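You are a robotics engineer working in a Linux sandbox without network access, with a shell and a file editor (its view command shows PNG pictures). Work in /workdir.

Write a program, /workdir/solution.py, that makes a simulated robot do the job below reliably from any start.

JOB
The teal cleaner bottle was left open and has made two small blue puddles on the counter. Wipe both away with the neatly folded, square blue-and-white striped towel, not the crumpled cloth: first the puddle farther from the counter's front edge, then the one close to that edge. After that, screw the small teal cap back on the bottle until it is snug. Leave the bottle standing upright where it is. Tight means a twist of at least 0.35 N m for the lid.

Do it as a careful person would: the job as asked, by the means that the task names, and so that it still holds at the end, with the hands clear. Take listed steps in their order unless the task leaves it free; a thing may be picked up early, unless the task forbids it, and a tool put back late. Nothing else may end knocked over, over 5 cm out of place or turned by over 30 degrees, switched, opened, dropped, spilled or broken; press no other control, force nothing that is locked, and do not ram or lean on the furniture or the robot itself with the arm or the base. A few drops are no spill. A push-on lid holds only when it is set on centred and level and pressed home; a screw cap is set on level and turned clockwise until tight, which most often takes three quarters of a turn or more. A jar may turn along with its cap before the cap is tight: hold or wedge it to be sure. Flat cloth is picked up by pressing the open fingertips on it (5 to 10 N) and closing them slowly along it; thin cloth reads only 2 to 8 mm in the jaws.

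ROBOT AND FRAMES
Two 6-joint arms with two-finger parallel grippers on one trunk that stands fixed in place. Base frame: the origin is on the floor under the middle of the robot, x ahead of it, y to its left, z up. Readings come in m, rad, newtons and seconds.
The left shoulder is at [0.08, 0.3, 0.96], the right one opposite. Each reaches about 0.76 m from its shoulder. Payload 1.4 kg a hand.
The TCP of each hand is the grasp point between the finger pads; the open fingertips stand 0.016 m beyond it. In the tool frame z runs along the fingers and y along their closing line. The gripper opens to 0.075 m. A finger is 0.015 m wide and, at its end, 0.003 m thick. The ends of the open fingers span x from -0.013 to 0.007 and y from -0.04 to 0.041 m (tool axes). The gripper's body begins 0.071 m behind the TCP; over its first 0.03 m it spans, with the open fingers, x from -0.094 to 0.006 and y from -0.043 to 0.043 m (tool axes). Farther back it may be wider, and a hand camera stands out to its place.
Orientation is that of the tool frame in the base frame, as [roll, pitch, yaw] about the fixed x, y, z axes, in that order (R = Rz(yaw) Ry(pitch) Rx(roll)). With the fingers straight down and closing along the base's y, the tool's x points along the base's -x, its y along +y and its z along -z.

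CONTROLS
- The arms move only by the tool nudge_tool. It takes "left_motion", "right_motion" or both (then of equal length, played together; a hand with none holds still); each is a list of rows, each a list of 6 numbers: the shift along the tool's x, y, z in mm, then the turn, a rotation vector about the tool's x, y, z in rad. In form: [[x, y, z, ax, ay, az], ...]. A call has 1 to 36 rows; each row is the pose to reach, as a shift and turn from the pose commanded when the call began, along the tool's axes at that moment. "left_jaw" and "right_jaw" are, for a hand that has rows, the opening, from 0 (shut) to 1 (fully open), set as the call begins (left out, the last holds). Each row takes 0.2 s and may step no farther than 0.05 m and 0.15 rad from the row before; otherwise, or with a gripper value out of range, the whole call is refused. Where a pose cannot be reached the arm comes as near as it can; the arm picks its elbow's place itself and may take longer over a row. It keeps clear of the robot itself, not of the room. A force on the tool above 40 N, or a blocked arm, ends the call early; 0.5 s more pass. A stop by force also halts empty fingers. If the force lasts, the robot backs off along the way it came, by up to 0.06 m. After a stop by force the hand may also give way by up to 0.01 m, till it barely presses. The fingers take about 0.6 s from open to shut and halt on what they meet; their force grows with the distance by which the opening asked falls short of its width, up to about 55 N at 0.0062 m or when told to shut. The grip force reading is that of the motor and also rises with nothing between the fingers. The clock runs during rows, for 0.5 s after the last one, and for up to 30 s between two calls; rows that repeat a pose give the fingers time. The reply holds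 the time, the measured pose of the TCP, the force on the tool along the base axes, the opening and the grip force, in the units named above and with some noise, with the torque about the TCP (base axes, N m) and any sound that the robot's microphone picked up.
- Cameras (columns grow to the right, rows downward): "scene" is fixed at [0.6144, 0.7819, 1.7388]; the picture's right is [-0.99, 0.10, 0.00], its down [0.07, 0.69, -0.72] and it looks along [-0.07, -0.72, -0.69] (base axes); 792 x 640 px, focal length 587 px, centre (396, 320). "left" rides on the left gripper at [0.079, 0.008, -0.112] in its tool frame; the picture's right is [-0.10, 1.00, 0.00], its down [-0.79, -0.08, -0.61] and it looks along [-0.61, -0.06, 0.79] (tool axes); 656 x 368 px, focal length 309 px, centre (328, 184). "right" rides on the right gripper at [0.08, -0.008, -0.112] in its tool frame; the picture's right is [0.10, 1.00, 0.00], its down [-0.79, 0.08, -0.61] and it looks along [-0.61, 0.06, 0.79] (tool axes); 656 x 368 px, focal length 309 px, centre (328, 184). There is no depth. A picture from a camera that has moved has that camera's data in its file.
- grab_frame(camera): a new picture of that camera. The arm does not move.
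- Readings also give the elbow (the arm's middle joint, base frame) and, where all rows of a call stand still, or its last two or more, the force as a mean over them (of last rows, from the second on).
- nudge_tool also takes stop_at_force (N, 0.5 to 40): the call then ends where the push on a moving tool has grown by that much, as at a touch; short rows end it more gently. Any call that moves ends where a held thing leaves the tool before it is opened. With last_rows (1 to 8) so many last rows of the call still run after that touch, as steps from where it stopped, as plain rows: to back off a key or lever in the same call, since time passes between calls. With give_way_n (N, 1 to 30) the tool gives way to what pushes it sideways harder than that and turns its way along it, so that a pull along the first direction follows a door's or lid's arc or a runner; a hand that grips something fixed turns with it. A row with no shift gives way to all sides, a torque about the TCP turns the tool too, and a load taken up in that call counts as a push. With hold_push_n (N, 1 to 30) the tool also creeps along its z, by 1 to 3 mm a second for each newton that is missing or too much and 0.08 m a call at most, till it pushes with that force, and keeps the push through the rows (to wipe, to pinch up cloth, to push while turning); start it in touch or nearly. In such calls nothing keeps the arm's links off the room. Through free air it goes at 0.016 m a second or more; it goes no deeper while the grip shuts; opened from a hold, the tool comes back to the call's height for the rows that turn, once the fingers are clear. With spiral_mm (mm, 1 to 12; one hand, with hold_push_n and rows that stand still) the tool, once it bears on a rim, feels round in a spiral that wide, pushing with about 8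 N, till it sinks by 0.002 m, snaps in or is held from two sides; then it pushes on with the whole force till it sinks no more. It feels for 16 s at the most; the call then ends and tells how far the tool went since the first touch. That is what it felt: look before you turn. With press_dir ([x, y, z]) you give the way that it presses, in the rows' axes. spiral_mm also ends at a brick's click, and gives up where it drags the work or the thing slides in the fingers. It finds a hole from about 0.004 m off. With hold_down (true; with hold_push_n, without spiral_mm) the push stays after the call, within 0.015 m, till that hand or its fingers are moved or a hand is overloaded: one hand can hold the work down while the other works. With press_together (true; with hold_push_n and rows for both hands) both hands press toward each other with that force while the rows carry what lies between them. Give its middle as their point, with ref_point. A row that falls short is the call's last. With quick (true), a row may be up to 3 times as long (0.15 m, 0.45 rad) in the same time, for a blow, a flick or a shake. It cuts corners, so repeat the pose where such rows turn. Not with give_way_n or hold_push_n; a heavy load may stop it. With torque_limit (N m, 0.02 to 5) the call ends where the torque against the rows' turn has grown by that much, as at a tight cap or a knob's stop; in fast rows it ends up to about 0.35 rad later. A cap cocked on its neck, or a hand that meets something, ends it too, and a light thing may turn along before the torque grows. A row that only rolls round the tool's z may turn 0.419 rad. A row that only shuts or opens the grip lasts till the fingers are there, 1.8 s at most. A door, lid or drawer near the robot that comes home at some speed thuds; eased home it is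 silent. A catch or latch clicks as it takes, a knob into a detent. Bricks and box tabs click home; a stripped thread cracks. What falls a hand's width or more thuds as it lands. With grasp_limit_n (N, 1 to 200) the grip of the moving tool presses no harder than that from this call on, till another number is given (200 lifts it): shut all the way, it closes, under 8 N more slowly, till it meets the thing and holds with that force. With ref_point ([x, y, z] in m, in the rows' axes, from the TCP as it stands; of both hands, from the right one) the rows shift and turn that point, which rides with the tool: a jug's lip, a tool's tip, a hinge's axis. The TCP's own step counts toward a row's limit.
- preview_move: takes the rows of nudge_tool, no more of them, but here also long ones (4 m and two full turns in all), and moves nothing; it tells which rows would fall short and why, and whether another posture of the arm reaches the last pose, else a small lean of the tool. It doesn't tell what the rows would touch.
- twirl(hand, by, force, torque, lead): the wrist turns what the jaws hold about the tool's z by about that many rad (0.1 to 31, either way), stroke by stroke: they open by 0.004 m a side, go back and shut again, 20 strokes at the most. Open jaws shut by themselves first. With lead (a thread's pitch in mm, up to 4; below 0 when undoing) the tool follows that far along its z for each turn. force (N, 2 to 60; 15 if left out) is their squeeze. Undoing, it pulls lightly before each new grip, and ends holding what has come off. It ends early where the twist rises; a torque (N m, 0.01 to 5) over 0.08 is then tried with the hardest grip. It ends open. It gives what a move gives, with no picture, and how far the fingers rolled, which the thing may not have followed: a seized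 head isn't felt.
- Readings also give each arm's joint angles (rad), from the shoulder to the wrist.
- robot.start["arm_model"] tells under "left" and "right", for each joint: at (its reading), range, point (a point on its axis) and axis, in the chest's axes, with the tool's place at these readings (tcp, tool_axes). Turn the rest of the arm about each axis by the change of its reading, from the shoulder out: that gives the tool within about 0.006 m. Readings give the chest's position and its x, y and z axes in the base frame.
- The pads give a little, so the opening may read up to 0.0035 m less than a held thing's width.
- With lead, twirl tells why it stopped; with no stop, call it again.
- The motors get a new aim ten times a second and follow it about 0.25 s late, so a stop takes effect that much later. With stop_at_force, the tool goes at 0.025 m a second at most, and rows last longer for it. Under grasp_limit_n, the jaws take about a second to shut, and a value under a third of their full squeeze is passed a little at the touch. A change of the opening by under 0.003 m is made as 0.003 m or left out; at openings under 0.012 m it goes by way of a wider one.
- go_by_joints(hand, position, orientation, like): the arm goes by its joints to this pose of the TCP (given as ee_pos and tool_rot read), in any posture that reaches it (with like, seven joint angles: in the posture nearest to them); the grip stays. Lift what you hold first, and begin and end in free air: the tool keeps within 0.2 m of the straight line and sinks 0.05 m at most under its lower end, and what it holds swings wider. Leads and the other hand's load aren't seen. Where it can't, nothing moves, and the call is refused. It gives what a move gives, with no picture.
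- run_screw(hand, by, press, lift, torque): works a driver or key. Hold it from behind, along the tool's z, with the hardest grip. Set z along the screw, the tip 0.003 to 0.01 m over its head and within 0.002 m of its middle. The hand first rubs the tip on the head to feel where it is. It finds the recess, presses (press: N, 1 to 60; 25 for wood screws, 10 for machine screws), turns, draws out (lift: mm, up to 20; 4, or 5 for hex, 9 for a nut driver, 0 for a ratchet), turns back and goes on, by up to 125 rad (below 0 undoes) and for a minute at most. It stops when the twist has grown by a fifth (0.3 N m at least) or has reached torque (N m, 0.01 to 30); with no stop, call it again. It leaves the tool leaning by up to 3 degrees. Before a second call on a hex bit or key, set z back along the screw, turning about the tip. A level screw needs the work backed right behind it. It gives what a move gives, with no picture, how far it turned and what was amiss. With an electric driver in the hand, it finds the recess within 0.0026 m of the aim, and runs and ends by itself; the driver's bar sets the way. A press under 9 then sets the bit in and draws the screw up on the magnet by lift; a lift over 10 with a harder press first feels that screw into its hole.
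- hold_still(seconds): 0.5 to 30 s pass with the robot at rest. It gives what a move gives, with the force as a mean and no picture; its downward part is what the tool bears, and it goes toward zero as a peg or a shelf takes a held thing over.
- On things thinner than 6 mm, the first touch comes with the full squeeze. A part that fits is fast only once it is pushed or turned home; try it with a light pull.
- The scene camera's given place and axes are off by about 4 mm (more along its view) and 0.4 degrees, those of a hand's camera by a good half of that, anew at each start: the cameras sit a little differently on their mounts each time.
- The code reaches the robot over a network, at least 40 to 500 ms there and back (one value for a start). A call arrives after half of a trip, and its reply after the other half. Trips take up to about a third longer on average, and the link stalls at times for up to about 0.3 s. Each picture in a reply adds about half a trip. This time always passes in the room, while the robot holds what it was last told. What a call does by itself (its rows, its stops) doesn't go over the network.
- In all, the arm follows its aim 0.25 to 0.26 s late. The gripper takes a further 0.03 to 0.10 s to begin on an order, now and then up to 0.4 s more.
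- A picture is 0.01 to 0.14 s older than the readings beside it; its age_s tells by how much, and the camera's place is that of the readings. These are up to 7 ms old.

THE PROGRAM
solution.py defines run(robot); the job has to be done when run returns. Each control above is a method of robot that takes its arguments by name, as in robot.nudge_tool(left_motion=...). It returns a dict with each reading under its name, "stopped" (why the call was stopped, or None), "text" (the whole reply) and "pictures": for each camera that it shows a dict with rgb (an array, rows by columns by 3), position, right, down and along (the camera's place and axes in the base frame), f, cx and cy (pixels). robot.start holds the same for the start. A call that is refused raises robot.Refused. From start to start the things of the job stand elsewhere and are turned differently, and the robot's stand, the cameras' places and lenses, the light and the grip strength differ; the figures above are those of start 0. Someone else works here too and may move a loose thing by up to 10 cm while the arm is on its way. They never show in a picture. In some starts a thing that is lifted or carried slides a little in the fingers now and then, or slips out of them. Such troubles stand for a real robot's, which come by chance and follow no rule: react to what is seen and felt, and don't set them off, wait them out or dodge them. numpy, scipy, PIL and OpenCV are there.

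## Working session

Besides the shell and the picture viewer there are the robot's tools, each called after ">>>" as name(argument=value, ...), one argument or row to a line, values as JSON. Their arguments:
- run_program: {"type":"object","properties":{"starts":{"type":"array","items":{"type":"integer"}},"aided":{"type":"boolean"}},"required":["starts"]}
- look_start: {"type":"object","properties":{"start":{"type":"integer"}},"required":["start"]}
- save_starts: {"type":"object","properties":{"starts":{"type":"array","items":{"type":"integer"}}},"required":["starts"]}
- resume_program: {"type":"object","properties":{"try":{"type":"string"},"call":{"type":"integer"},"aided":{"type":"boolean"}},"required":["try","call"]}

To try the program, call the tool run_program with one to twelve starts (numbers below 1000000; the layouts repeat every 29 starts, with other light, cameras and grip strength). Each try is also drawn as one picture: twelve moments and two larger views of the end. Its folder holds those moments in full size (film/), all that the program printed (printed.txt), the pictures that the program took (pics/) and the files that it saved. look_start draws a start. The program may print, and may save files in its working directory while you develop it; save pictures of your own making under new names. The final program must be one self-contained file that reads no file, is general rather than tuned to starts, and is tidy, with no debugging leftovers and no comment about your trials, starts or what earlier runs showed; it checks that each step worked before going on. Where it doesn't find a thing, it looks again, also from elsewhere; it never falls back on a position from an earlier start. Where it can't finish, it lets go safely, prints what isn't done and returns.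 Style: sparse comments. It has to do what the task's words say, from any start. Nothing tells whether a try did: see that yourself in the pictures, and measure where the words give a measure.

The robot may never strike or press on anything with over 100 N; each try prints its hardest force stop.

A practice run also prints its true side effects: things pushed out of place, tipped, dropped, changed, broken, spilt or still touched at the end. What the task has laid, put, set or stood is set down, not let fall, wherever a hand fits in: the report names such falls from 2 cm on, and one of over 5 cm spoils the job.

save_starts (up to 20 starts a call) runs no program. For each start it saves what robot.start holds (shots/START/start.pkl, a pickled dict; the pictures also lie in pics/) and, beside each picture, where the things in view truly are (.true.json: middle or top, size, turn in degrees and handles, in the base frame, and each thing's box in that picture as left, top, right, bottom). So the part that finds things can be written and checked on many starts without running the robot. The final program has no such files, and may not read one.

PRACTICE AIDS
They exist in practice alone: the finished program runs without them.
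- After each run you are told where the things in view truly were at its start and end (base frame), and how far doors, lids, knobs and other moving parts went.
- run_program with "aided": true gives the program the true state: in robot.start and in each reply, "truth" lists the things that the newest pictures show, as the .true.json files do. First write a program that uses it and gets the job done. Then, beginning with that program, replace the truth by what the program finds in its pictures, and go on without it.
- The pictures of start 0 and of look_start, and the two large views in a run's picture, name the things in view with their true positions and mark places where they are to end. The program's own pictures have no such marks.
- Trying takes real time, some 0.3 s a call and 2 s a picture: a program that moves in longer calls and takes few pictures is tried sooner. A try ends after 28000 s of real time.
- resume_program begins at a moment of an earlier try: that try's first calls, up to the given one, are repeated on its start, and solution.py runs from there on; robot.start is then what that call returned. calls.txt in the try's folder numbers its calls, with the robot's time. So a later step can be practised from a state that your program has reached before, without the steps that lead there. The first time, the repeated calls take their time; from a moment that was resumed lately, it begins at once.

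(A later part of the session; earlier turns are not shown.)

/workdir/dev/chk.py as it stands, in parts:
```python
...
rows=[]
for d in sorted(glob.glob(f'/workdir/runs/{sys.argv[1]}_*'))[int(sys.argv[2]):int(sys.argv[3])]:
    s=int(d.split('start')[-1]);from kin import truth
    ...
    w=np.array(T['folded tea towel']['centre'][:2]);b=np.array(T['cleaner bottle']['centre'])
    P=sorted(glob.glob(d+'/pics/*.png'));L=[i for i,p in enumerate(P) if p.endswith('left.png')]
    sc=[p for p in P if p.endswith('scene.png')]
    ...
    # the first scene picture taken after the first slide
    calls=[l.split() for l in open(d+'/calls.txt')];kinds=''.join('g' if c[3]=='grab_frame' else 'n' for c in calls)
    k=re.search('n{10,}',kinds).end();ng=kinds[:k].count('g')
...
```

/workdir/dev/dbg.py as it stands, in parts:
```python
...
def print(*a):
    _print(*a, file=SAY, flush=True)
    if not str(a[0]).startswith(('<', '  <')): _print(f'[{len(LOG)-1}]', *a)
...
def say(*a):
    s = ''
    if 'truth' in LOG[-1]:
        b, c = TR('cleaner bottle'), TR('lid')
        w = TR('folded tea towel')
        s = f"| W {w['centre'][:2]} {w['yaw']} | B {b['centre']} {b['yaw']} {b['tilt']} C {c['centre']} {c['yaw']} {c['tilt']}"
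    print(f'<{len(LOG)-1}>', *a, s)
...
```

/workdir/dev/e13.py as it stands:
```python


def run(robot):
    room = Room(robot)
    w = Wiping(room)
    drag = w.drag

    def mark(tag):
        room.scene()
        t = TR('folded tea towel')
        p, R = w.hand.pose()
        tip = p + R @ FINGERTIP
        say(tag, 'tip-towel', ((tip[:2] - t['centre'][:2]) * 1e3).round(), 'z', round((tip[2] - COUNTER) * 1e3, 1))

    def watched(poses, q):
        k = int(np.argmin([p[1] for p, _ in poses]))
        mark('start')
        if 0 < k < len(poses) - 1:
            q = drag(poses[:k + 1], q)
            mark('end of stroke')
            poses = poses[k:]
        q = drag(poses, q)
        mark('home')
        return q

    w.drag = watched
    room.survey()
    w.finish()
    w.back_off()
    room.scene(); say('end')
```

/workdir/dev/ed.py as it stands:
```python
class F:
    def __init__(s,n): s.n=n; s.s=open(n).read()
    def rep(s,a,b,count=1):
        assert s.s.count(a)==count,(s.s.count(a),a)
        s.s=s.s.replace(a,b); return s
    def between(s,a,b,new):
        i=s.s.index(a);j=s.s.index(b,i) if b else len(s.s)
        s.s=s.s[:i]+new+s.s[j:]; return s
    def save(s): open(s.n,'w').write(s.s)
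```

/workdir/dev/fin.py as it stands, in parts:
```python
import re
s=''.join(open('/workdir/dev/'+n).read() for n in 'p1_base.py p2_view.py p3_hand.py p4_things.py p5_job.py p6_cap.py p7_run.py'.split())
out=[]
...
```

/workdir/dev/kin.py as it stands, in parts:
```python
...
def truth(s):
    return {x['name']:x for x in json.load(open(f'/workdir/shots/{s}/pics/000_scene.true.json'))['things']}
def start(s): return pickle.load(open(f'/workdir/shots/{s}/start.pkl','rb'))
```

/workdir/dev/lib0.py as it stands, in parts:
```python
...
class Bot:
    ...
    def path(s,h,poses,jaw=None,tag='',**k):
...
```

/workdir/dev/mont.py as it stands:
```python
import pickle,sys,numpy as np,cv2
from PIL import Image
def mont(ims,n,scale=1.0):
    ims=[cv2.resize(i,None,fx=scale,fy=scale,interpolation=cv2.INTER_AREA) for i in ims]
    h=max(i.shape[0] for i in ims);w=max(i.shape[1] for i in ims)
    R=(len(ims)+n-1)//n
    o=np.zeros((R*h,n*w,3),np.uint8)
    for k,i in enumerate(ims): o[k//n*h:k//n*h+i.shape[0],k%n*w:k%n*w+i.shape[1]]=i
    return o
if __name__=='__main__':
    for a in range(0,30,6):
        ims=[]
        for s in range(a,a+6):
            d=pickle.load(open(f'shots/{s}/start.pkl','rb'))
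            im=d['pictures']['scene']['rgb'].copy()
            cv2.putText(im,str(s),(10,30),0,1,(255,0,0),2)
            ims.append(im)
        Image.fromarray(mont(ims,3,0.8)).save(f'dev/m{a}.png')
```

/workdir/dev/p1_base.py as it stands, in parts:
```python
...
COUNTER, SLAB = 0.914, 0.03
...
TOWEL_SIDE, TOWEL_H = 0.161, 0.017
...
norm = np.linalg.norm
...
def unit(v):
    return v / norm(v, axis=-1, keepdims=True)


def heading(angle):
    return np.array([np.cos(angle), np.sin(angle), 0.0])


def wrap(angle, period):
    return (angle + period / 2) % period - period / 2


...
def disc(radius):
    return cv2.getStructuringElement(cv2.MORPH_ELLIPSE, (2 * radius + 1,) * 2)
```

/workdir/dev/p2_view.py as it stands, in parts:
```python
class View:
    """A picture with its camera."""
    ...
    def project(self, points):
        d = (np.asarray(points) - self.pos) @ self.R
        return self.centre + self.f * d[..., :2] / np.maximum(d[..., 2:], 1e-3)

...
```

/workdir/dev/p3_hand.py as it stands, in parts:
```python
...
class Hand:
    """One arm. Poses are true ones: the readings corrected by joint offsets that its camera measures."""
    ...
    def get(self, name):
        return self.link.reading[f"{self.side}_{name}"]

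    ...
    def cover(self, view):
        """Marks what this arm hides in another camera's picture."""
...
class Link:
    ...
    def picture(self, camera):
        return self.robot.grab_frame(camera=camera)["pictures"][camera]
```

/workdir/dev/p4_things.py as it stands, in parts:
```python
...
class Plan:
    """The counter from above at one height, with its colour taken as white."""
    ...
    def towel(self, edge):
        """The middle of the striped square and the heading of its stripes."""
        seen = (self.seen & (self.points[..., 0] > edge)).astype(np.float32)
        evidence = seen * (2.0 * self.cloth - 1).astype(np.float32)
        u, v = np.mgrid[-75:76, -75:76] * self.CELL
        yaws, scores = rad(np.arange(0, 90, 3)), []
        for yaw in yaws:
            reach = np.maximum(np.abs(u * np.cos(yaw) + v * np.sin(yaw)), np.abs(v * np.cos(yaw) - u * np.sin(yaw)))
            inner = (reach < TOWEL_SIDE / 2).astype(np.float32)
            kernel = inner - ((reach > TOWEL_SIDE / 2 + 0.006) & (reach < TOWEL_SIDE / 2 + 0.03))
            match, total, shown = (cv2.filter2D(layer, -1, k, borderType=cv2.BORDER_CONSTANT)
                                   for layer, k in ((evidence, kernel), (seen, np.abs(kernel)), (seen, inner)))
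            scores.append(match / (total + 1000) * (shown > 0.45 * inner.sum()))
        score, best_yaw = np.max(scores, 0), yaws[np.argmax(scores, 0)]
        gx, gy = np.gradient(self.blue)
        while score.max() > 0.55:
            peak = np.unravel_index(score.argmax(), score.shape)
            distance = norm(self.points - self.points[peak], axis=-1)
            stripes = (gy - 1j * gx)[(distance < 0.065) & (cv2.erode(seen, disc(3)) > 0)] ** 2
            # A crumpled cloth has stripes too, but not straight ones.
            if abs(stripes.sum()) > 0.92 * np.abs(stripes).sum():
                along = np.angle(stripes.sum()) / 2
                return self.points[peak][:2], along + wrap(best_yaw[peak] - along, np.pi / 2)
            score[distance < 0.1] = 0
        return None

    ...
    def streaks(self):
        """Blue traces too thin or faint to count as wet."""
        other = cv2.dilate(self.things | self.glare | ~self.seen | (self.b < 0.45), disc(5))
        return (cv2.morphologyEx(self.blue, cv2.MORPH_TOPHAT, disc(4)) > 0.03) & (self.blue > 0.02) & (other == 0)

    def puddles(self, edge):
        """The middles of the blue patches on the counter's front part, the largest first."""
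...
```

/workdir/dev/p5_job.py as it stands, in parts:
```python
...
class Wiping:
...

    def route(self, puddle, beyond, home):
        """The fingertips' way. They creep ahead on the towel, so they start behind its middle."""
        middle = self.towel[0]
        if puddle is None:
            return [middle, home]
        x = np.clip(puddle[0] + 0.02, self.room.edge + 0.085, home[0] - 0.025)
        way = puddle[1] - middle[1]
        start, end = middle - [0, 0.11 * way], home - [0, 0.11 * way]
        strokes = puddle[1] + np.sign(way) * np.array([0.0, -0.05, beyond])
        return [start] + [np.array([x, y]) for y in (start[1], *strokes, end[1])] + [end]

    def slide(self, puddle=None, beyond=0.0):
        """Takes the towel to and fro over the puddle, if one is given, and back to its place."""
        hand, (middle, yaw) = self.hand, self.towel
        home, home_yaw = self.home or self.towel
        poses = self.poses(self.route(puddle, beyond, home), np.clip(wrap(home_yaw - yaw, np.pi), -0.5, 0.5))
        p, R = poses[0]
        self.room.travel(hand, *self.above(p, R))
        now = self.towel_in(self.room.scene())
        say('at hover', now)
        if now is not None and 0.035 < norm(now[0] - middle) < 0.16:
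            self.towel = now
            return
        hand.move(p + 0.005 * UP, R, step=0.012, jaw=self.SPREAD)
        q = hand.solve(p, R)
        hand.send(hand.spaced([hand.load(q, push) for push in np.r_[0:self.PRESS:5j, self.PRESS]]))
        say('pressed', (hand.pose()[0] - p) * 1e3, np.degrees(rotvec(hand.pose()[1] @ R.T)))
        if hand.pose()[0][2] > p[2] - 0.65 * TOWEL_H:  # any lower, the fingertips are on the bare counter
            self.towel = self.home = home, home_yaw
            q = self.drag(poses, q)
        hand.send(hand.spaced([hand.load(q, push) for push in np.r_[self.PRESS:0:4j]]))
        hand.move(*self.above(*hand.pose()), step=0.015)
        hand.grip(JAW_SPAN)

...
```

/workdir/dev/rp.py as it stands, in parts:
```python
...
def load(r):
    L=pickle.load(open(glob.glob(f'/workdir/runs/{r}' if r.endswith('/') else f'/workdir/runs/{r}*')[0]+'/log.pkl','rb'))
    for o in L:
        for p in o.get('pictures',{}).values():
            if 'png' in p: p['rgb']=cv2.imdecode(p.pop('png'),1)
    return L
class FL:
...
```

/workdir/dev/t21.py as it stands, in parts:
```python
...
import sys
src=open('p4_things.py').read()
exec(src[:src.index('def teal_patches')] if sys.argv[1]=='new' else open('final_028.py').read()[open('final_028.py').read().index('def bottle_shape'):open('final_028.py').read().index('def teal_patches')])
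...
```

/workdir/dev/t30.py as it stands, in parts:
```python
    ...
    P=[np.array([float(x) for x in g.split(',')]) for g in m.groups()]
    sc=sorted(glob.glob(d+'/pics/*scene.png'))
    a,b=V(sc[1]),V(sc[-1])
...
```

View /workdir/dev/v.png

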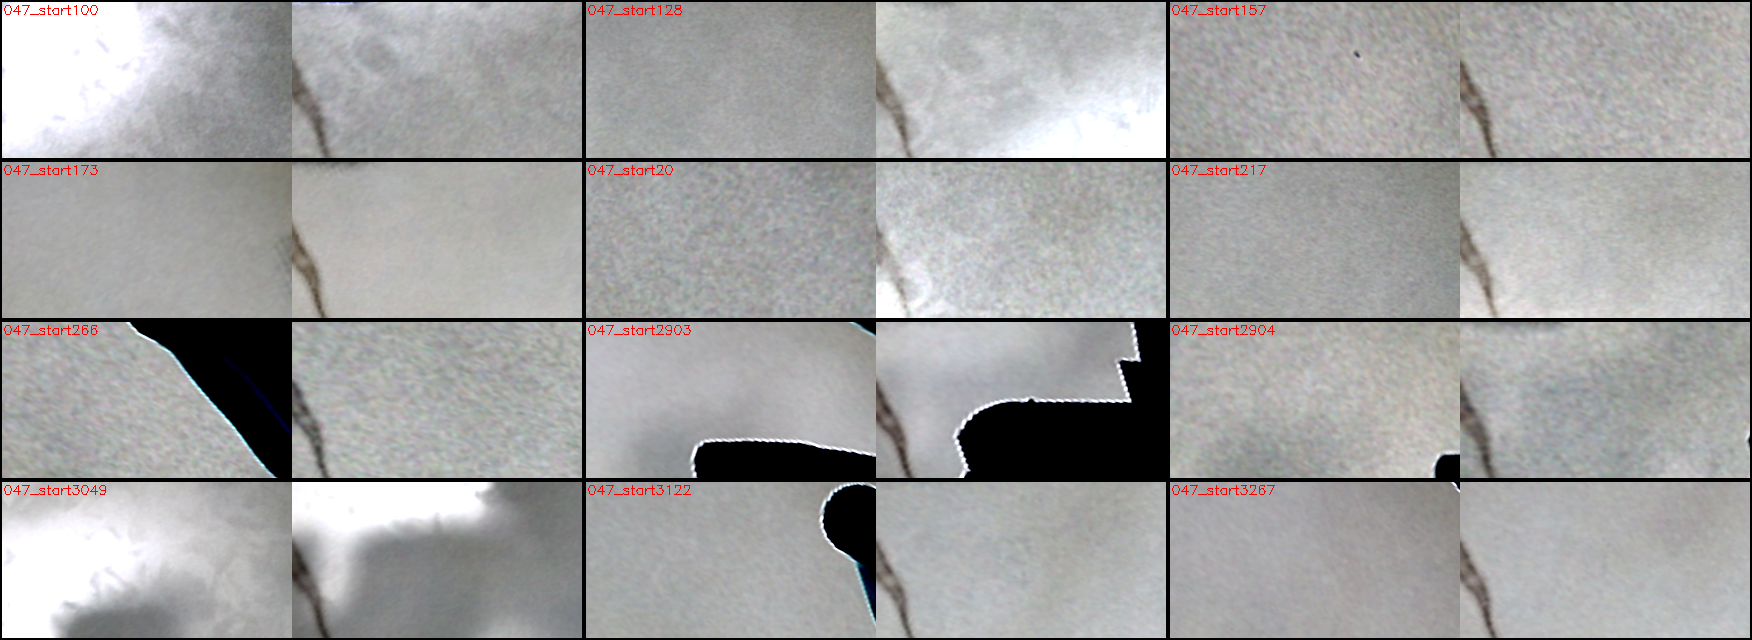

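```bash
cd /workdir/dev; cat > t31.py <<'EOF'
import sys,re
from rp import *
rows=[]
for r in sys.argv[1:]:
    L=load(r+'/');t=open(f'/workdir/runs/{r}/say.txt').read()
    row=[]
    for l in [l for l in t.split('\n') if re.search('> (start|end of stroke|home|wet)',l)][:5]:
        i=int(l[1:l.index('>')]);w=np.r_[eval(re.search(r'\| W (\[.*?\])',l).group(1)),COUNTER+.02]
        while 'scene' not in L[i].get('pictures',{}): i-=1
        v=View(L[i]['pictures']['scene']);c=v.project(w).astype(int);h=int(.16*v.f/norm(w-v.pos))
        im=np.pad(v.rgb,((200,200),(200,200),(0,0)))[c[1]+200-h:c[1]+200+h,c[0]+200-h:c[0]+200+h]
        row.append(cv2.resize(im,(320,320),interpolation=cv2.INTER_CUBIC))
    rows.append(np.hstack(row))
Image.fromarray(np.vstack(rows)).save('v.png')
EOF
python3 t31.py 047_start173 047_start20 047_start2904
cat > t32.py <<'EOF'
from rp import *
from kin import truth,start
R=[]
for s in range(87):
    d=start(s);T=truth(s) if 'folded tea towel' in truth(s) else truth(s%29)
    w=np.array(T['folded tea towel']['centre'][:2]);edge=w[0]-0.223
    link=FL(d);v=View(d['pictures']['scene'])
    for side in('left','right'): Hand(link,side).cover(v)
    pud=[p for p in Plan(v).puddles(edge) if norm(p-w-[-.02,-.17])<.04]
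    P=Plan(v,COUNTER+TOWEL_H/2);tw=P.towel(edge)
    if pud and tw is not None:
        vis=P.seen[norm(P.points[...,:2]-w,axis=-1)<.1].mean()
        R.append(np.r_[s,unit(np.r_[w,COUNTER]-v.pos),(tw[0]-pud[0]-[.02,.17])*1e3,vis,np.degrees(tw[1])])
R=np.array(R);R=R[R[:,6]>.9];print(R[np.argsort(R[:,2])].round(2)[::2]);print(np.polyfit(R[:,2],R[:,5],1),np.polyfit(R[:,1],R[:,4],1))
EOF
python3 t32.py
```

```text
[[ 75.     0.2   -0.63  -0.75  -2.47  11.63   1.     3.  ]
 [ 67.     0.49  -0.47  -0.73  -4.43  14.08   1.     3.  ]
 [ 55.     0.05  -0.46  -0.89   3.06  11.49   1.    -3.  ]
 [ 13.     0.47  -0.39  -0.79  -3.26   3.4    1.     3.  ]
 [ 17.     0.4   -0.28  -0.87   0.37  -0.71   0.99  -3.  ]
 [ 16.    -0.41   0.12  -0.9    0.69  -1.83   1.     3.  ]
 [ 64.    -0.38   0.2   -0.9    2.53 -13.12   1.     3.  ]
 [  5.    -0.43   0.24  -0.87   3.02  -5.17   1.    -3.  ]
 [ 11.     0.46   0.56  -0.69  -0.41  -8.66   1.    -3.  ]
 [ 49.     0.58   0.57  -0.58  -2.75  -5.21   1.    -3.  ]
 [ 29.     0.36   0.59  -0.72   0.02  -6.95   1.    -3.  ]
 [ 73.     0.31   0.6   -0.74  -1.06 -11.02   1.    -3.  ]
 [ 79.     0.35   0.61  -0.71  -1.66 -11.25   1.    -3.  ]
 [ 23.    -0.1    0.61  -0.78   0.57 -13.     1.     3.  ]
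 [ 58.    -0.11   0.62  -0.78   2.04 -12.96   1.     3.  ]
 [ 25.    -0.09   0.62  -0.78  -0.02  -4.72   1.     3.  ]
 [ 70.     0.33   0.63  -0.71  -0.22 -13.47   1.    -3.  ]
 [ 31.    -0.15   0.63  -0.76   2.   -10.17   1.     3.  ]
 [ 48.     0.26   0.63  -0.73   0.   -13.47   1.    -3.  ]
 [  2.     0.34   0.64  -0.69  -1.37  -9.03   1.    -3.  ]
 [ 43.     0.55   0.65  -0.53  -3.18  -6.58   1.    -3.  ]
 [ 68.    -0.11   0.65  -0.75   0.9  -10.59   1.     3.  ]
 [ 82.     0.41   0.66  -0.63  -0.74 -11.17   1.    -3.  ]
 [ 34.     0.04   0.66  -0.75  -0.36 -13.97   1.    -3.  ]
 [ 46.    -0.14   0.66  -0.73   2.03  -9.13   1.     3.  ]
 [ 47.    -0.09   0.67  -0.74   1.27 -13.19   1.     3.  ]
 [ 10.    -0.14   0.67  -0.73  -0.06 -14.79   1.     3.  ]
 [ 15.     0.35   0.68  -0.64  -0.8  -10.45   1.    -3.  ]
 [  6.     0.49   0.69  -0.54  -1.34 -10.53   1.    -3.  ]
 [ 60.     0.48   0.69  -0.55  -1.11  -8.16   1.    -3.  ]
 [ 21.     0.46   0.7   -0.55  -2.03  -9.09   1.    -3.  ]
 [ 12.    -0.32   0.71  -0.63   0.71  -2.11   1.     3.  ]
 [ 62.    -0.02   0.72  -0.7    1.93 -10.46   1.    -3.  ]
 [ 45.     0.37   0.72  -0.59  -2.31  -6.19   1.     3.  ]
 [ 86.     0.34   0.73  -0.59  -2.08  -8.21   1.     3.  ]
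 [ 37.     0.12   0.74  -0.67  -0.08  -8.8    1.     3.  ]
 [ 26.     0.35   0.74  -0.57  -1.3   -1.91   1.     3.  ]
 [  1.     0.4    0.75  -0.53  -6.01  -7.     1.     3.  ]
 [ 35.    -0.09   0.75  -0.65   0.64 -12.25   1.    -3.  ]
 [ 44.    -0.13   0.77  -0.63   1.08  -6.98   1.     3.  ]
 [  3.     0.17   0.77  -0.61   0.43  -8.71   1.    -3.  ]
 [ 18.     0.03   0.78  -0.62   0.2   -8.98   1.     3.  ]
 [  7.     0.12   0.81  -0.58   0.4   -9.94   1.    -3.  ]]
[-15.2856   0.5577] [-4.7844  0.2398]
```

View /workdir/dev/v.png

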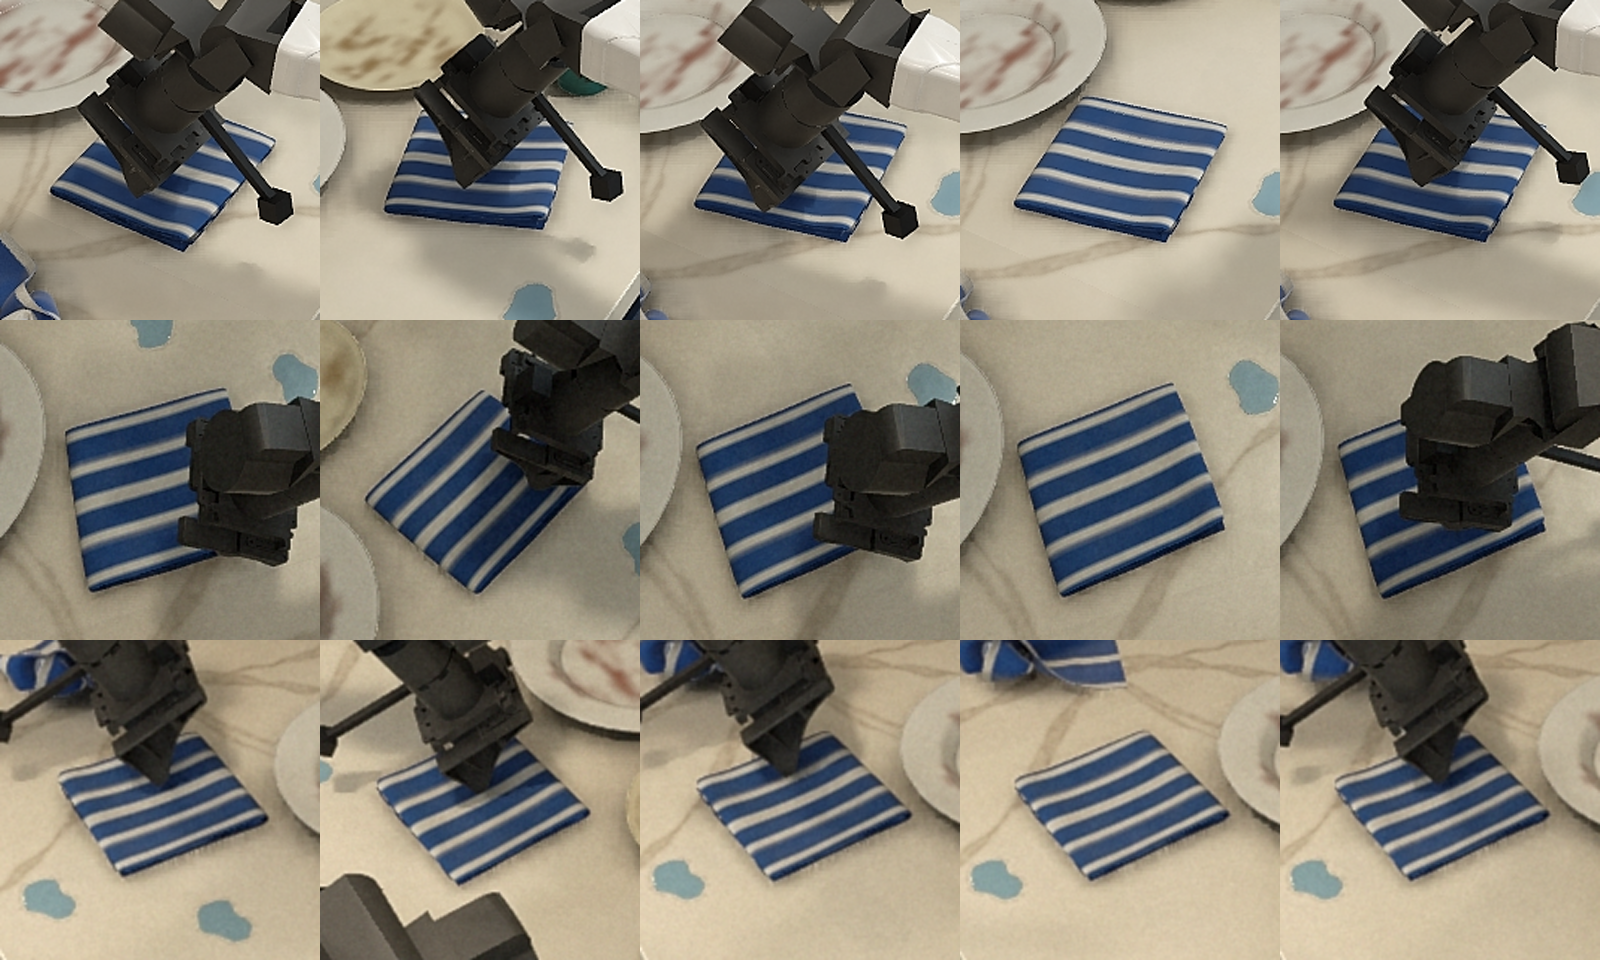

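```bash
cd /workdir/dev; cat > /tmp/e.py <<'EOF'
from ed import F
f=F('p4_things.py')
f.rep('''                return self.points[peak][:2], along + wrap(best_yaw[peak] - along, np.pi / 2)
''','''                across = heading(along + np.pi / 2)
                # The white stripe on the side away from the camera passes for counter.
                middle = self.points[peak] + 0.015 * across * (across @ unit(self.points[peak] - self.view.pos))
                return middle[:2], along + wrap(best_yaw[peak] - along, np.pi / 2)
''')
f.rep('''        other = cv2.dilate(self.things | self.glare | ~self.seen | (self.b < 0.45), disc(5))
''','''        other = cv2.dilate(cv2.dilate(self.things, disc(6)) | self.glare | ~self.seen | (self.b < 0.45), disc(5))
''').save()
f=F('p5_job.py')
f.between('    def route(','    def slide(','''    def route(self, puddle, beyond, home):
        """The fingertips' way. The towel lags behind them, so they overshoot at both ends."""
        middle = self.towel[0]
        if puddle is None:
            return [middle, home + 0.3 * np.clip(home - middle, -0.03, 0.03)]
        x = np.clip(puddle[0] + 0.02, self.room.edge + 0.085, home[0] - 0.025)
        way = puddle[1] - middle[1]
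        strokes = puddle[1] + 0.11 * way + np.sign(way) * np.array([0.0, -0.05, beyond])
        end = home - [0, 0.11 * way]
        return [middle] + [np.array([x, y]) for y in (middle[1], *strokes, end[1])] + [end]

''').save()
EOF
PYTHONPATH=. python3 /tmp/e.py; python3 t32.py | tail -1; ./mk.sh p4_things.py p5_job.py p6_cap.py e13.py noskip.py dbg.py; cat > sw.sh <<'EOF'
for d in ../runs/$1; do echo; echo == $d; grep -E "> (start|end of|home|hold|wet|puddles)|Trouble" $d/say.txt | sed -E "s/\| B.*//; s/ +/ /g; s/array//g" | awk '/puddles/{sub(/\| W.*/,""); printf "%s",$0; next} /hold/{printf "\n%s %s ", $3,$4; next} /wet/{printf " WET %.2f %.2f", $3,$4; next} {sub(/.*tip-towel/,""); sub(/\| W /,""); printf "%s;", $0}'; done; echo
EOF
```

```text
[-0.3236  0.5133] [-4.7751  0.0575]
```

>>> run_program(
  starts=[100,128,157,217,13,3122,49,3049,173,20,2903,2904],
  aided=true,
)

```text
start 100: the program ran to its end; ended at 99 s after 58 calls; force stops 0; side effects: none; picture: runs/048_start100/film.png
truly, at the start (base frame, m): folded tea towel middle [0.73, 0.35, 0.922], turned -90.0 degrees; cleaner bottle middle [0.66, -0.236, 1.038], turned -20.0 degrees; lid middle [0.6, -0.03, 0.926], turned -90.0 degrees; utensil drawer middle [0.738, 0.278, 0.727], slid to 0.0 (shut 0.0, open 0.42); towel drawer middle [0.737, -0.39, 0.725], slid to 0.0 (shut 0.0, open 0.42)
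truly, at the end (base frame, m): folded tea towel middle [0.724, 0.347, 0.922], turned -90.0 degrees; cleaner bottle middle [0.66, -0.236, 1.038], turned -20.0 degrees
truly, parts that move: utensil drawer slides from 0 (shut) to 420 (open) mm: 0 at the start, 0 to 0 on the way, 0 at the end; towel drawer slides from 0 (shut) to 420 (open) mm: 0 at the start, 0 to 0 on the way, 0 at the end

start 128: the program ran to its end; ended at 111 s after 71 calls; force stops 0; side effects: none; picture: runs/048_start128/film.png
truly, at the start (base frame, m): folded tea towel middle [0.68, 0.3, 0.922], turned -90.0 degrees; cleaner bottle middle [0.627, -0.282, 1.038], turned 148.0 degrees; lid middle [0.55, -0.08, 0.926], turned -90.0 degrees; utensil drawer middle [0.688, 0.228, 0.727], slid to 0.0 (shut 0.0, open 0.42); towel drawer middle [0.687, -0.44, 0.725], slid to 0.0 (shut 0.0, open 0.42); dish cloth middle [0.702, 0.532, 0.927], its own corners [[0.622, 0.569, 0.915], [0.635, 0.51, 0.916], [0.769, 0.43, 0.915], [0.778, 0.639, 0.915]], 53% lying open
truly, at the end (base frame, m): folded tea towel middle [0.68, 0.296, 0.922], turned -101.0 degrees; cleaner bottle middle [0.627, -0.282, 1.038], turned 148.0 degrees; lid middle [0.55, -0.08, 0.926], turned -90.0 degrees
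truly, parts that move: utensil drawer slides from 0 (shut) to 420 (open) mm: 0 at the start, 0 to 0 on the way, 0 at the end; towel drawer slides from 0 (shut) to 420 (open) mm: 0 at the start, 0 to 0 on the way, 0 at the end

start 157: the program ran to its end; ended at 105 s after 71 calls; force stops 0; side effects: none; picture: runs/048_start157/film.png
truly, at the start (base frame, m): folded tea towel middle [0.68, 0.3, 0.922], turned -90.0 degrees; cleaner bottle middle [0.627, -0.282, 1.038], turned 148.0 degrees; lid middle [0.55, -0.08, 0.926], turned -90.0 degrees; utensil drawer middle [0.688, 0.228, 0.727], slid to 0.0 (shut 0.0, open 0.42); towel drawer middle [0.687, -0.44, 0.725], slid to 0.0 (shut 0.0, open 0.42); dish cloth middle [0.702, 0.532, 0.927], its own corners [[0.622, 0.569, 0.915], [0.635, 0.51, 0.916], [0.769, 0.43, 0.915], [0.778, 0.639, 0.915]], 53% lying open; mug middle [0.805, -0.38, 0.961], turned -120.0 degrees
truly, at the end (base frame, m): folded tea towel middle [0.678, 0.301, 0.922], turned -96.0 degrees; cleaner bottle middle [0.627, -0.282, 1.038], turned 148.0 degrees; lid middle [0.55, -0.08, 0.926], turned -90.0 degrees
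truly, parts that move: utensil drawer slides from 0 (shut) to 420 (open) mm: 0 at the start, 0 to 0 on the way, 0 at the end; towel drawer slides from 0 (shut) to 420 (open) mm: 0 at the start, 0 to 0 on the way, 0 at the end

start 217: the program ran to its end; ended at 113 s after 59 calls; force stops 0; side effects: none; picture: runs/048_start217/film.png
truly, at the start (base frame, m): folded tea towel middle [0.68, 0.3, 0.922], turned -90.0 degrees; cleaner bottle middle [0.533, -0.304, 1.038], turned -158.0 degrees; lid middle [0.55, -0.08, 0.926], turned -90.0 degrees; utensil drawer middle [0.688, 0.228, 0.727], slid to 0.0 (shut 0.0, open 0.42); dish cloth middle [0.702, 0.532, 0.927], its own corners [[0.622, 0.569, 0.915], [0.635, 0.51, 0.916], [0.769, 0.43, 0.915], [0.778, 0.639, 0.915]], 53% lying open; towel drawer middle [0.687, -0.44, 0.725], slid to 0.0 (shut 0.0, open 0.42)
truly, at the end (base frame, m): folded tea towel middle [0.684, 0.305, 0.922], turned -101.0 degrees; cleaner bottle middle [0.533, -0.304, 1.038], turned -158.0 degrees; lid middle [0.55, -0.08, 0.926], turned -90.0 degrees
truly, parts that move: utensil drawer slides from 0 (shut) to 420 (open) mm: 0 at the start, 0 to 0 on the way, 0 at the end; towel drawer slides from 0 (shut) to 420 (open) mm: 0 at the start, 0 to 0 on the way, 0 at the end

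start 13: the program ran to its end; ended at 100 s after 58 calls; force stops 0; side effects: none; picture: runs/048_start13/film.png
truly, at the start (base frame, m): folded tea towel middle [0.73, 0.35, 0.922], turned -90.0 degrees; cleaner bottle middle [0.66, -0.236, 1.038], turned -20.0 degrees; lid middle [0.6, -0.03, 0.926], turned -90.0 degrees; utensil drawer middle [0.738, 0.278, 0.727], slid to 0.0 (shut 0.0, open 0.42); towel drawer middle [0.737, -0.39, 0.725], slid to 0.0 (shut 0.0, open 0.42)
truly, at the end (base frame, m): folded tea towel middle [0.725, 0.352, 0.922], turned -87.0 degrees; cleaner bottle middle [0.66, -0.236, 1.038], turned -20.0 degrees
truly, parts that move: utensil drawer slides from 0 (shut) to 420 (open) mm: 0 at the start, 0 to 0 on the way, 0 at the end; towel drawer slides from 0 (shut) to 420 (open) mm: 0 at the start, 0 to 0 on the way, 0 at the end

start 3122: the program ran to its end; ended at 109 s after 58 calls; force stops 0; side effects: none; picture: runs/048_start3122/film.png
truly, at the start (base frame, m): folded tea towel middle [0.68, 0.3, 0.922], turned -90.0 degrees; cleaner bottle middle [0.55, -0.199, 1.038], turned -82.0 degrees; lid middle [0.55, -0.08, 0.926], turned -90.0 degrees; utensil drawer middle [0.688, 0.228, 0.727], slid to 0.0 (shut 0.0, open 0.42); towel drawer middle [0.687, -0.44, 0.725], slid to 0.0 (shut 0.0, open 0.42); dish cloth middle [0.702, 0.532, 0.927], its own corners [[0.622, 0.569, 0.915], [0.635, 0.51, 0.916], [0.769, 0.43, 0.915], [0.778, 0.639, 0.915]], 53% lying open; mug middle [0.805, -0.38, 0.961], turned -120.0 degrees
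truly, at the end (base frame, m): folded tea towel middle [0.691, 0.303, 0.922], turned -94.0 degrees; cleaner bottle middle [0.55, -0.199, 1.038], turned -82.0 degrees; lid middle [0.55, -0.08, 0.926], turned -90.0 degrees
truly, parts that move: utensil drawer slides from 0 (shut) to 420 (open) mm: 0 at the start, 0 to 0 on the way, 0 at the end; towel drawer slides from 0 (shut) to 420 (open) mm: 0 at the start, 0 to 0 on the way, 0 at the end

start 49: the program ran to its end; ended at 88 s after 58 calls; force stops 0; side effects: none; picture: runs/048_start49/film.png
truly, at the start (base frame, m): folded tea towel middle [0.68, 0.2, 0.922], turned -90.0 degrees; cleaner bottle middle [0.587, -0.272, 1.038], turned 175.0 degrees; lid middle [0.55, -0.18, 0.926], turned -90.0 degrees; dish cloth middle [0.702, 0.432, 0.927], its own corners [[0.622, 0.469, 0.915], [0.635, 0.41, 0.916], [0.769, 0.33, 0.915], [0.778, 0.539, 0.915]], 53% lying open; utensil drawer middle [0.688, 0.128, 0.727], slid to 0.0 (shut 0.0, open 0.42)
truly, at the end (base frame, m): folded tea towel middle [0.695, 0.197, 0.922], turned -94.0 degrees; cleaner bottle middle [0.587, -0.272, 1.038], turned 175.0 degrees; lid middle [0.55, -0.18, 0.926], turned -90.0 degrees
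truly, parts that move: utensil drawer slides from 0 (shut) to 420 (open) mm: 0 at the start, 0 to 0 on the way, 0 at the end

start 3049: the program ran to its end; ended at 100 s after 71 calls; force stops 0; side effects: none; picture: runs/048_start3049/film.png
truly, at the start (base frame, m): folded tea towel middle [0.53, 0.25, 0.922], turned -90.0 degrees; cleaner bottle middle [0.617, -0.27, 1.038], turned 69.0 degrees; dish cloth middle [0.552, 0.482, 0.927], its own corners [[0.472, 0.519, 0.915], [0.485, 0.46, 0.916], [0.619, 0.38, 0.915], [0.628, 0.589, 0.915]], 53% lying open; lid middle [0.4, -0.13, 0.926], turned -90.0 degrees; utensil drawer middle [0.538, 0.178, 0.727], slid to 0.0 (shut 0.0, open 0.42); towel drawer middle [0.537, -0.49, 0.725], slid to 0.0 (shut 0.0, open 0.42)
truly, at the end (base frame, m): folded tea towel middle [0.534, 0.245, 0.922], turned -92.0 degrees; cleaner bottle middle [0.617, -0.27, 1.038], turned 69.0 degrees; lid middle [0.4, -0.13, 0.926], turned -90.0 degrees; dish cloth middle [0.552, 0.482, 0.927], its own corners [[0.472, 0.519, 0.915], [0.485, 0.46, 0.916], [0.619, 0.38, 0.915], [0.628, 0.589, 0.915]], 53% lying open; utensil drawer middle [0.538, 0.178, 0.727], slid to 0.0 (shut 0.0, open 0.42); mug middle [0.655, -0.43, 0.961], turned -120.0 degrees
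truly, parts that move: utensil drawer slides from 0 (shut) to 420 (open) mm: 0 at the start, 0 to 0 on the way, 0 at the end; towel drawer slides from 0 (shut) to 420 (open) mm: 0 at the start, 0 to 0 on the way, 0 at the end

start 173: the program ran to its end; ended at 91 s after 58 calls; force stops 0; side effects: none; picture: runs/048_start173/film.png
truly, at the start (base frame, m): folded tea towel middle [0.68, 0.35, 0.922], turned -90.0 degrees; cleaner bottle middle [0.644, -0.054, 1.038], turned -94.0 degrees; lid middle [0.55, -0.03, 0.926], turned -90.0 degrees; utensil drawer middle [0.688, 0.278, 0.727], slid to 0.0 (shut 0.0, open 0.42); towel drawer middle [0.687, -0.39, 0.725], slid to 0.0 (shut 0.0, open 0.42); dish cloth middle [0.702, 0.582, 0.927], its own corners [[0.622, 0.619, 0.915], [0.635, 0.56, 0.916], [0.769, 0.48, 0.915], [0.778, 0.689, 0.915]], 53% lying open; mug middle [0.805, -0.33, 0.961], turned -120.0 degrees
truly, at the end (base frame, m): folded tea towel middle [0.683, 0.339, 0.922], turned -97.0 degrees; cleaner bottle middle [0.644, -0.054, 1.038], turned -94.0 degrees; lid middle [0.55, -0.03, 0.926], turned -90.0 degrees
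truly, parts that move: utensil drawer slides from 0 (shut) to 420 (open) mm: 0 at the start, 0 to 0 on the way, 0 at the end; towel drawer slides from 0 (shut) to 420 (open) mm: 0 at the start, 0 to 0 on the way, 0 at the end

start 20: the program ran to its end; ended at 98 s after 59 calls; force stops 0; side effects: none; picture: runs/048_start20/film.png
truly, at the start (base frame, m): folded tea towel middle [0.68, 0.2, 0.922], turned -90.0 degrees; cleaner bottle middle [0.587, -0.272, 1.038], turned 175.0 degrees; lid middle [0.55, -0.18, 0.926], turned -90.0 degrees; utensil drawer middle [0.688, 0.128, 0.727], slid to 0.0 (shut 0.0, open 0.42)
truly, at the end (base frame, m): folded tea towel middle [0.684, 0.207, 0.922], turned -89.0 degrees; cleaner bottle middle [0.587, -0.272, 1.038], turned 175.0 degrees; lid middle [0.55, -0.18, 0.926], turned -90.0 degrees
truly, parts that move: utensil drawer slides from 0 (shut) to 420 (open) mm: 0 at the start, 0 to 0 on the way, 0 at the end

start 2903: the program ran to its end; ended at 133 s after 76 calls; force stops 0; side effects: none; picture: runs/048_start2903/film.png
truly, at the start (base frame, m): folded tea towel middle [0.53, 0.25, 0.922], turned -90.0 degrees; cleaner bottle middle [0.532, -0.206, 1.038], turned -30.0 degrees; dish cloth middle [0.552, 0.482, 0.927], its own corners [[0.472, 0.519, 0.915], [0.485, 0.46, 0.916], [0.619, 0.38, 0.915], [0.628, 0.589, 0.915]], 53% lying open; lid middle [0.4, -0.13, 0.926], turned -90.0 degrees; utensil drawer middle [0.538, 0.178, 0.727], slid to 0.0 (shut 0.0, open 0.42); towel drawer middle [0.537, -0.49, 0.725], slid to 0.0 (shut 0.0, open 0.42); mug middle [0.655, -0.43, 0.961], turned -120.0 degrees
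truly, at the end (base frame, m): folded tea towel middle [0.53, 0.247, 0.922], turned -88.0 degrees; cleaner bottle middle [0.532, -0.206, 1.038], turned -30.0 degrees; lid middle [0.4, -0.13, 0.926], turned -90.0 degrees; dish cloth middle [0.552, 0.482, 0.927], its own corners [[0.472, 0.519, 0.915], [0.485, 0.46, 0.916], [0.619, 0.38, 0.915], [0.628, 0.589, 0.915]], 53% lying open; utensil drawer middle [0.538, 0.178, 0.727], slid to 0.0 (shut 0.0, open 0.42); mug middle [0.655, -0.43, 0.961], turned -120.0 degrees
truly, parts that move: utensil drawer slides from 0 (shut) to 420 (open) mm: 0 at the start, 0 to 0 on the way, 0 at the end; towel drawer slides from 0 (shut) to 420 (open) mm: 0 at the start, 0 to 0 on the way, 0 at the end; front box flap turns from 0 (shut) to 190 (open) degrees: 1.9 at the start, 1.9 to 1.9 on the way, 1.9 at the end

start 2904: the program ran to its end; ended at 104 s after 58 calls; force stops 0; side effects: none; picture: runs/048_start2904/film.png
truly, at the start (base frame, m): folded tea towel middle [0.53, 0.25, 0.922], turned -90.0 degrees; cleaner bottle middle [0.617, -0.27, 1.038], turned 69.0 degrees; dish cloth middle [0.552, 0.482, 0.927], its own corners [[0.472, 0.519, 0.915], [0.485, 0.46, 0.916], [0.619, 0.38, 0.915], [0.628, 0.589, 0.915]], 53% lying open; lid middle [0.4, -0.13, 0.926], turned -90.0 degrees; utensil drawer middle [0.538, 0.178, 0.727], slid to 0.0 (shut 0.0, open 0.42); towel drawer middle [0.537, -0.49, 0.725], slid to 0.0 (shut 0.0, open 0.42); mug middle [0.655, -0.43, 0.961], turned -120.0 degrees
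truly, at the end (base frame, m): folded tea towel middle [0.522, 0.239, 0.922], turned -95.0 degrees; cleaner bottle middle [0.617, -0.27, 1.038], turned 69.0 degrees; lid middle [0.4, -0.13, 0.926], turned -90.0 degrees; dish cloth middle [0.552, 0.482, 0.927], its own corners [[0.472, 0.519, 0.915], [0.485, 0.46, 0.916], [0.619, 0.38, 0.915], [0.628, 0.589, 0.915]], 53% lying open; utensil drawer middle [0.538, 0.178, 0.727], slid to 0.0 (shut 0.0, open 0.42); mug middle [0.655, -0.43, 0.961], turned -120.0 degrees
truly, parts that move: utensil drawer slides from 0 (shut) to 420 (open) mm: 0 at the start, 0 to 0 on the way, 0 at the end; towel drawer slides from 0 (shut) to 420 (open) mm: 0 at the start, 0 to 0 on the way, 0 at the end
```

```bash
cd /workdir/dev; bash sw.sh '048_*'; cat > chk2.py <<'EOF'
# chk2.py RUN a b : swept area at start / after first wipe / end, the last two with 3x contrast
import sys,json,re,os
from rp import *
from kin import truth
def V(p):
    d=json.load(open(p[:-3]+'json'));d['rgb']=np.array(Image.open(p).convert('RGB'));return View(d)
rows=[]
for d in sorted(glob.glob(f'/workdir/runs/{sys.argv[1]}_*'))[int(sys.argv[2]):int(sys.argv[3])]:
    s=int(d.split('start')[-1])
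    T=truth(s%29) if 'folded tea towel' in truth(s%29) else truth(s%29+29)
    w=np.array(T['folded tea towel']['centre'][:2])
    P=sorted(glob.glob(d+'/pics/*.png'));sc=[p for p in P if p.endswith('scene.png')]
    X,Y=np.arange(w[0]+.06,w[0]-.22,-.00115)[:240],np.arange(w[1]+.0,w[1]-.35,-.00115)[:300]
    G=np.stack(np.meshgrid(X,Y,[COUNTER],indexing='ij'),-1)[:,:,0]
    calls=[l.split() for l in open(d+'/calls.txt')];kinds=''.join('g' if c[3]=='grab_frame' else 'n' for c in calls)
    k=re.search('n{6,}' if os.path.exists(d+'/say.txt') else 'n{10,}',kinds).end();ng=kinds[:k].count('g')
    if os.path.exists(d+'/say.txt'):
        i=int(re.search(r'<(\d+)> wet',open(d+'/say.txt').read()).group(1));ng=kinds[:i].count('g')-2
    after=next(p for p in P[3+ng:] if p.endswith('scene.png'))
    ims=[]
    for p,gain in ((sc[1],1),(after,3),(sc[-1],3)):
        v=V(p);im=cv2.remap(v.rgb,v.project(G).astype(np.float32),None,cv2.INTER_CUBIC).astype(float)
        if gain>1: im=np.clip((im-np.median(im,(0,1)))*gain+170,0,255)
        ims.append(np.pad(im.astype(np.uint8),((1,1),(1,1),(0,0))))
    r=np.ascontiguousarray(np.hstack(ims));cv2.putText(r,str(s),(230,16),0,.6,(255,0,0),2);rows.append(r)
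if len(rows)%2: rows.append(rows[0]*0)
n=len(rows)//2
Image.fromarray(np.hstack([np.vstack(rows[:n]),np.vstack(rows[n:])])).save('v.png')
EOF
python3 chk2.py 048 0 12
```

```text
== ../runs/048_start100
<7> puddles [([0.7142, 0.1592]), ([0.59 , 0.2644])] 
0.06 47  [-53. -11.] z 15.6 [0.731, 0.35] -90.0 ; [-48. -35.] z 15.7 [0.701, 0.155] -79.0 ; [-52. 13.] z 15.3 [0.729, 0.342] -102.0 ; WET 0.00 0.00
0.06 47  [-53. -9.] z 15.4 [0.731, 0.342] -102.0 ; [-51. -28.] z 15.0 [0.599, 0.257] -89.0 ; [-47. -16.] z 14.9 [0.723, 0.347] -91.0 ; WET 0.00 0.00
== ../runs/048_start128
<7> puddles [([0.6646, 0.1137]), ([0.5368, 0.2127])] 
0.03 49  [-28. -15.] z 15.5 [0.68, 0.3] -90.0 ; [-26. -41.] z 16.1 [0.657, 0.115] -78.0 ; [-29. 15.] z 15.4 [0.684, 0.284] -96.0 ; WET 0.00 0.00
0.02 49  [-19. -20.] z 15.4 [0.685, 0.284] -96.0 ; [-25. -28.] z 15.3 [0.561, 0.21] -96.0 ; [-23. -1.] z 15.3 [0.687, 0.285] -109.0 ; WET 0.00 0.00
0.02 49  [-16. -16.] z 15.4 [0.689, 0.285] -109.0 ; [-14. -15.] z 14.9 [0.681, 0.296] -101.0 ;
== ../runs/048_start13
<7> puddles [([0.7132, 0.1827]), ([0.582 , 0.2828])] 
0.05 48  [-50. 6.] z 16.6 [0.731, 0.35] -90.0 ; [-44. -18.] z 17.0 [0.698, 0.159] -75.0 ; [-44. 29.] z 17.0 [0.721, 0.341] -95.0 ; WET 0.00 0.00
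0.05 48  [-50. 1.] z 15.8 [0.723, 0.342] -95.0 ; [-50. -20.] z 16.3 [0.6, 0.264] -81.0 ; [-48. 0.] z 16.3 [0.725, 0.352] -87.0 ; WET 0.00 0.00
== ../runs/048_start157
<7> puddles [([0.653 , 0.1138]), ([0.5237, 0.2121])] 
0.02 49  [-35. -15.] z 15.4 [0.68, 0.3] -90.0 ; [-34. -41.] z 16.0 [0.656, 0.113] -79.0 ; [-36. 7.] z 15.0 [0.682, 0.291] -102.0 ; WET 0.00 0.00
0.01 50  [-24. -18.] z 15.4 [0.682, 0.291] -102.0 ; [-28. -31.] z 15.2 [0.561, 0.209] -97.0 ; [-27. -10.] z 15.0 [0.682, 0.292] -105.0 ; WET 0.00 0.00
0.01 50  [-24. -18.] z 15.2 [0.682, 0.292] -105.0 ; [-22. -18.] z 15.2 [0.678, 0.3] -96.0 ;
== ../runs/048_start173
<7> puddles [([0.6657, 0.1713]), ([0.5352, 0.2719])] 
0.01 50  [ -9. -10.] z 19.1 [0.681, 0.35] -90.0 ; [-17. -30.] z 20.9 [0.663, 0.156] -84.0 ; [-9. 12.] z 29.2 [0.68, 0.34] -92.0 ; WET 0.00 0.00
0.01 50  [ -6. -14.] z 22.8 [0.684, 0.34] -92.0 ; [-23. -20.] z 17.8 [0.562, 0.256] -92.0 ; [-15. 3.] z 18.0 [0.683, 0.339] -97.0 ; WET 0.00 0.00
== ../runs/048_start20
<7> puddles [([0.6637, 0.0264]), ([0.5325, 0.125 ])] 
0.06 47  [-62. 27.] z 15.1 [0.68, 0.2] -90.0 ; [-82. -28.] z 14.8 [0.68, 0.033] -56.0 ; [-66. 15.] z 15.1 [0.687, 0.227] -82.0 ; WET 0.00 0.00
0.02 49  [-18. -8.] z 15.3 [0.688, 0.227] -82.0 ; [-31. -24.] z 16.4 [0.562, 0.114] -77.0 ; [-26. 12.] z 15.2 [0.682, 0.207] -89.0 ; WET 0.00 0.00
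== ../runs/048_start217
<7> puddles [([0.657 , 0.1134]), ([0.5284, 0.2101])] 
0.02 49  [-31. -14.] z 15.3 [0.68, 0.3] -90.0 ; [-35. -43.] z 16.3 [0.663, 0.114] -80.0 ; [-37. 1.] z 15.2 [0.689, 0.298] -102.0 ; WET 0.00 0.00
0.01 50  [-16. -19.] z 15.4 [0.689, 0.298] -102.0 ; [-27. -40.] z 15.7 [0.563, 0.212] -93.0 ; [-20. -20.] z 15.4 [0.681, 0.305] -101.0 ; WET 0.00 0.00
== ../runs/048_start2903
<12> puddles [([0.5133, 0.0908]), ([0.3822, 0.1902])] 
0 56  [-1. 16.] z 18.0 [0.53, 0.25] -90.0 ; [-12. 8.] z 19.8 [0.515, 0.037] -88.0 ; [-4. 46.] z 16.4 [0.524, 0.225] -87.0 ; WET 0.00 0.00
0 56  [-3. 16.] z 18.0 [0.525, 0.226] -87.0 ; [-17. 14.] z 19.8 [0.417, 0.142] -80.0 ; [ 7. 35.] z 17.6 [0.516, 0.231] -91.0 ; WET 0.00 0.00
0 56  [-1. 11.] z 18.1 [0.516, 0.231] -91.0 ; [-1. 16.] z 17.6 [0.529, 0.247] -88.0 ;
== ../runs/048_start2904
<7> puddles [([0.5163, 0.0946]), ([0.3844, 0.1964])] 
0 56  [ 0. 20.] z 16.2 [0.53, 0.25] -90.0 ; [-5. 14.] z 16.7 [0.511, 0.033] -86.0 ; [-1. 52.] z 15.2 [0.527, 0.226] -86.0 ; WET 0.00 0.00
0 56  [ 1. 14.] z 15.9 [0.528, 0.226] -86.0 ; [-10. 11.] z 16.9 [0.413, 0.151] -83.0 ; [ 5. 32.] z 16.4 [0.522, 0.239] -95.0 ; WET 0.00 0.00
== ../runs/048_start3049
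<7> puddles [([0.5126, 0.0804]), ([0.3831, 0.1813])] 
0 56  [ 2. -0.] z 16.7 [0.53, 0.25] -90.0 ; [ -5. -17.] z 17.1 [0.513, 0.051] -88.0 ; [-0. 27.] z 16.5 [0.53, 0.236] -90.0 ; WET 0.00 0.00
0 56  [ 2. -2.] z 16.8 [0.531, 0.236] -90.0 ; [-15. -13.] z 17.2 [0.417, 0.16] -89.0 ; [-2. 19.] z 16.3 [0.531, 0.232] -97.0 ; WET 0.00 0.00
0 56  [ 1. -4.] z 16.7 [0.531, 0.232] -97.0 ; [-0. 4.] z 16.4 [0.534, 0.244] -92.0 ;
== ../runs/048_start3122
<7> puddles [([0.6655, 0.1249]), ([0.5353, 0.2228])] 
0.02 49  [-22. -1.] z 16.6 [0.68, 0.3] -90.0 ; [-17. -29.] z 16.0 [0.655, 0.112] -77.0 ; [-22. 21.] z 17.1 [0.685, 0.292] -100.0 ; WET 0.00 0.00
0.01 50  [-10. -4.] z 20.2 [0.686, 0.292] -100.0 ; [-21. -24.] z 14.7 [0.563, 0.212] -89.0 ; [-18. -6.] z 17.1 [0.69, 0.303] -94.0 ; WET 0.00 0.00
== ../runs/048_start49
<7> puddles [([0.6658, 0.0352]), ([0.5344, 0.1301])] 
0.05 48  [-51. 19.] z 15.6 [0.68, 0.2] -90.0 ; [-54. -15.] z 17.3 [0.662, 0.018] -69.0 ; [-41. 28.] z 15.7 [0.671, 0.204] -88.0 ; WET 0.00 0.00
0.01 50  [-13. -5.] z 15.7 [0.672, 0.204] -88.0 ; [-30. -22.] z 16.8 [0.573, 0.117] -83.0 ; [-25. 13.] z 15.7 [0.694, 0.197] -94.0 ; WET 0.00 0.00
```

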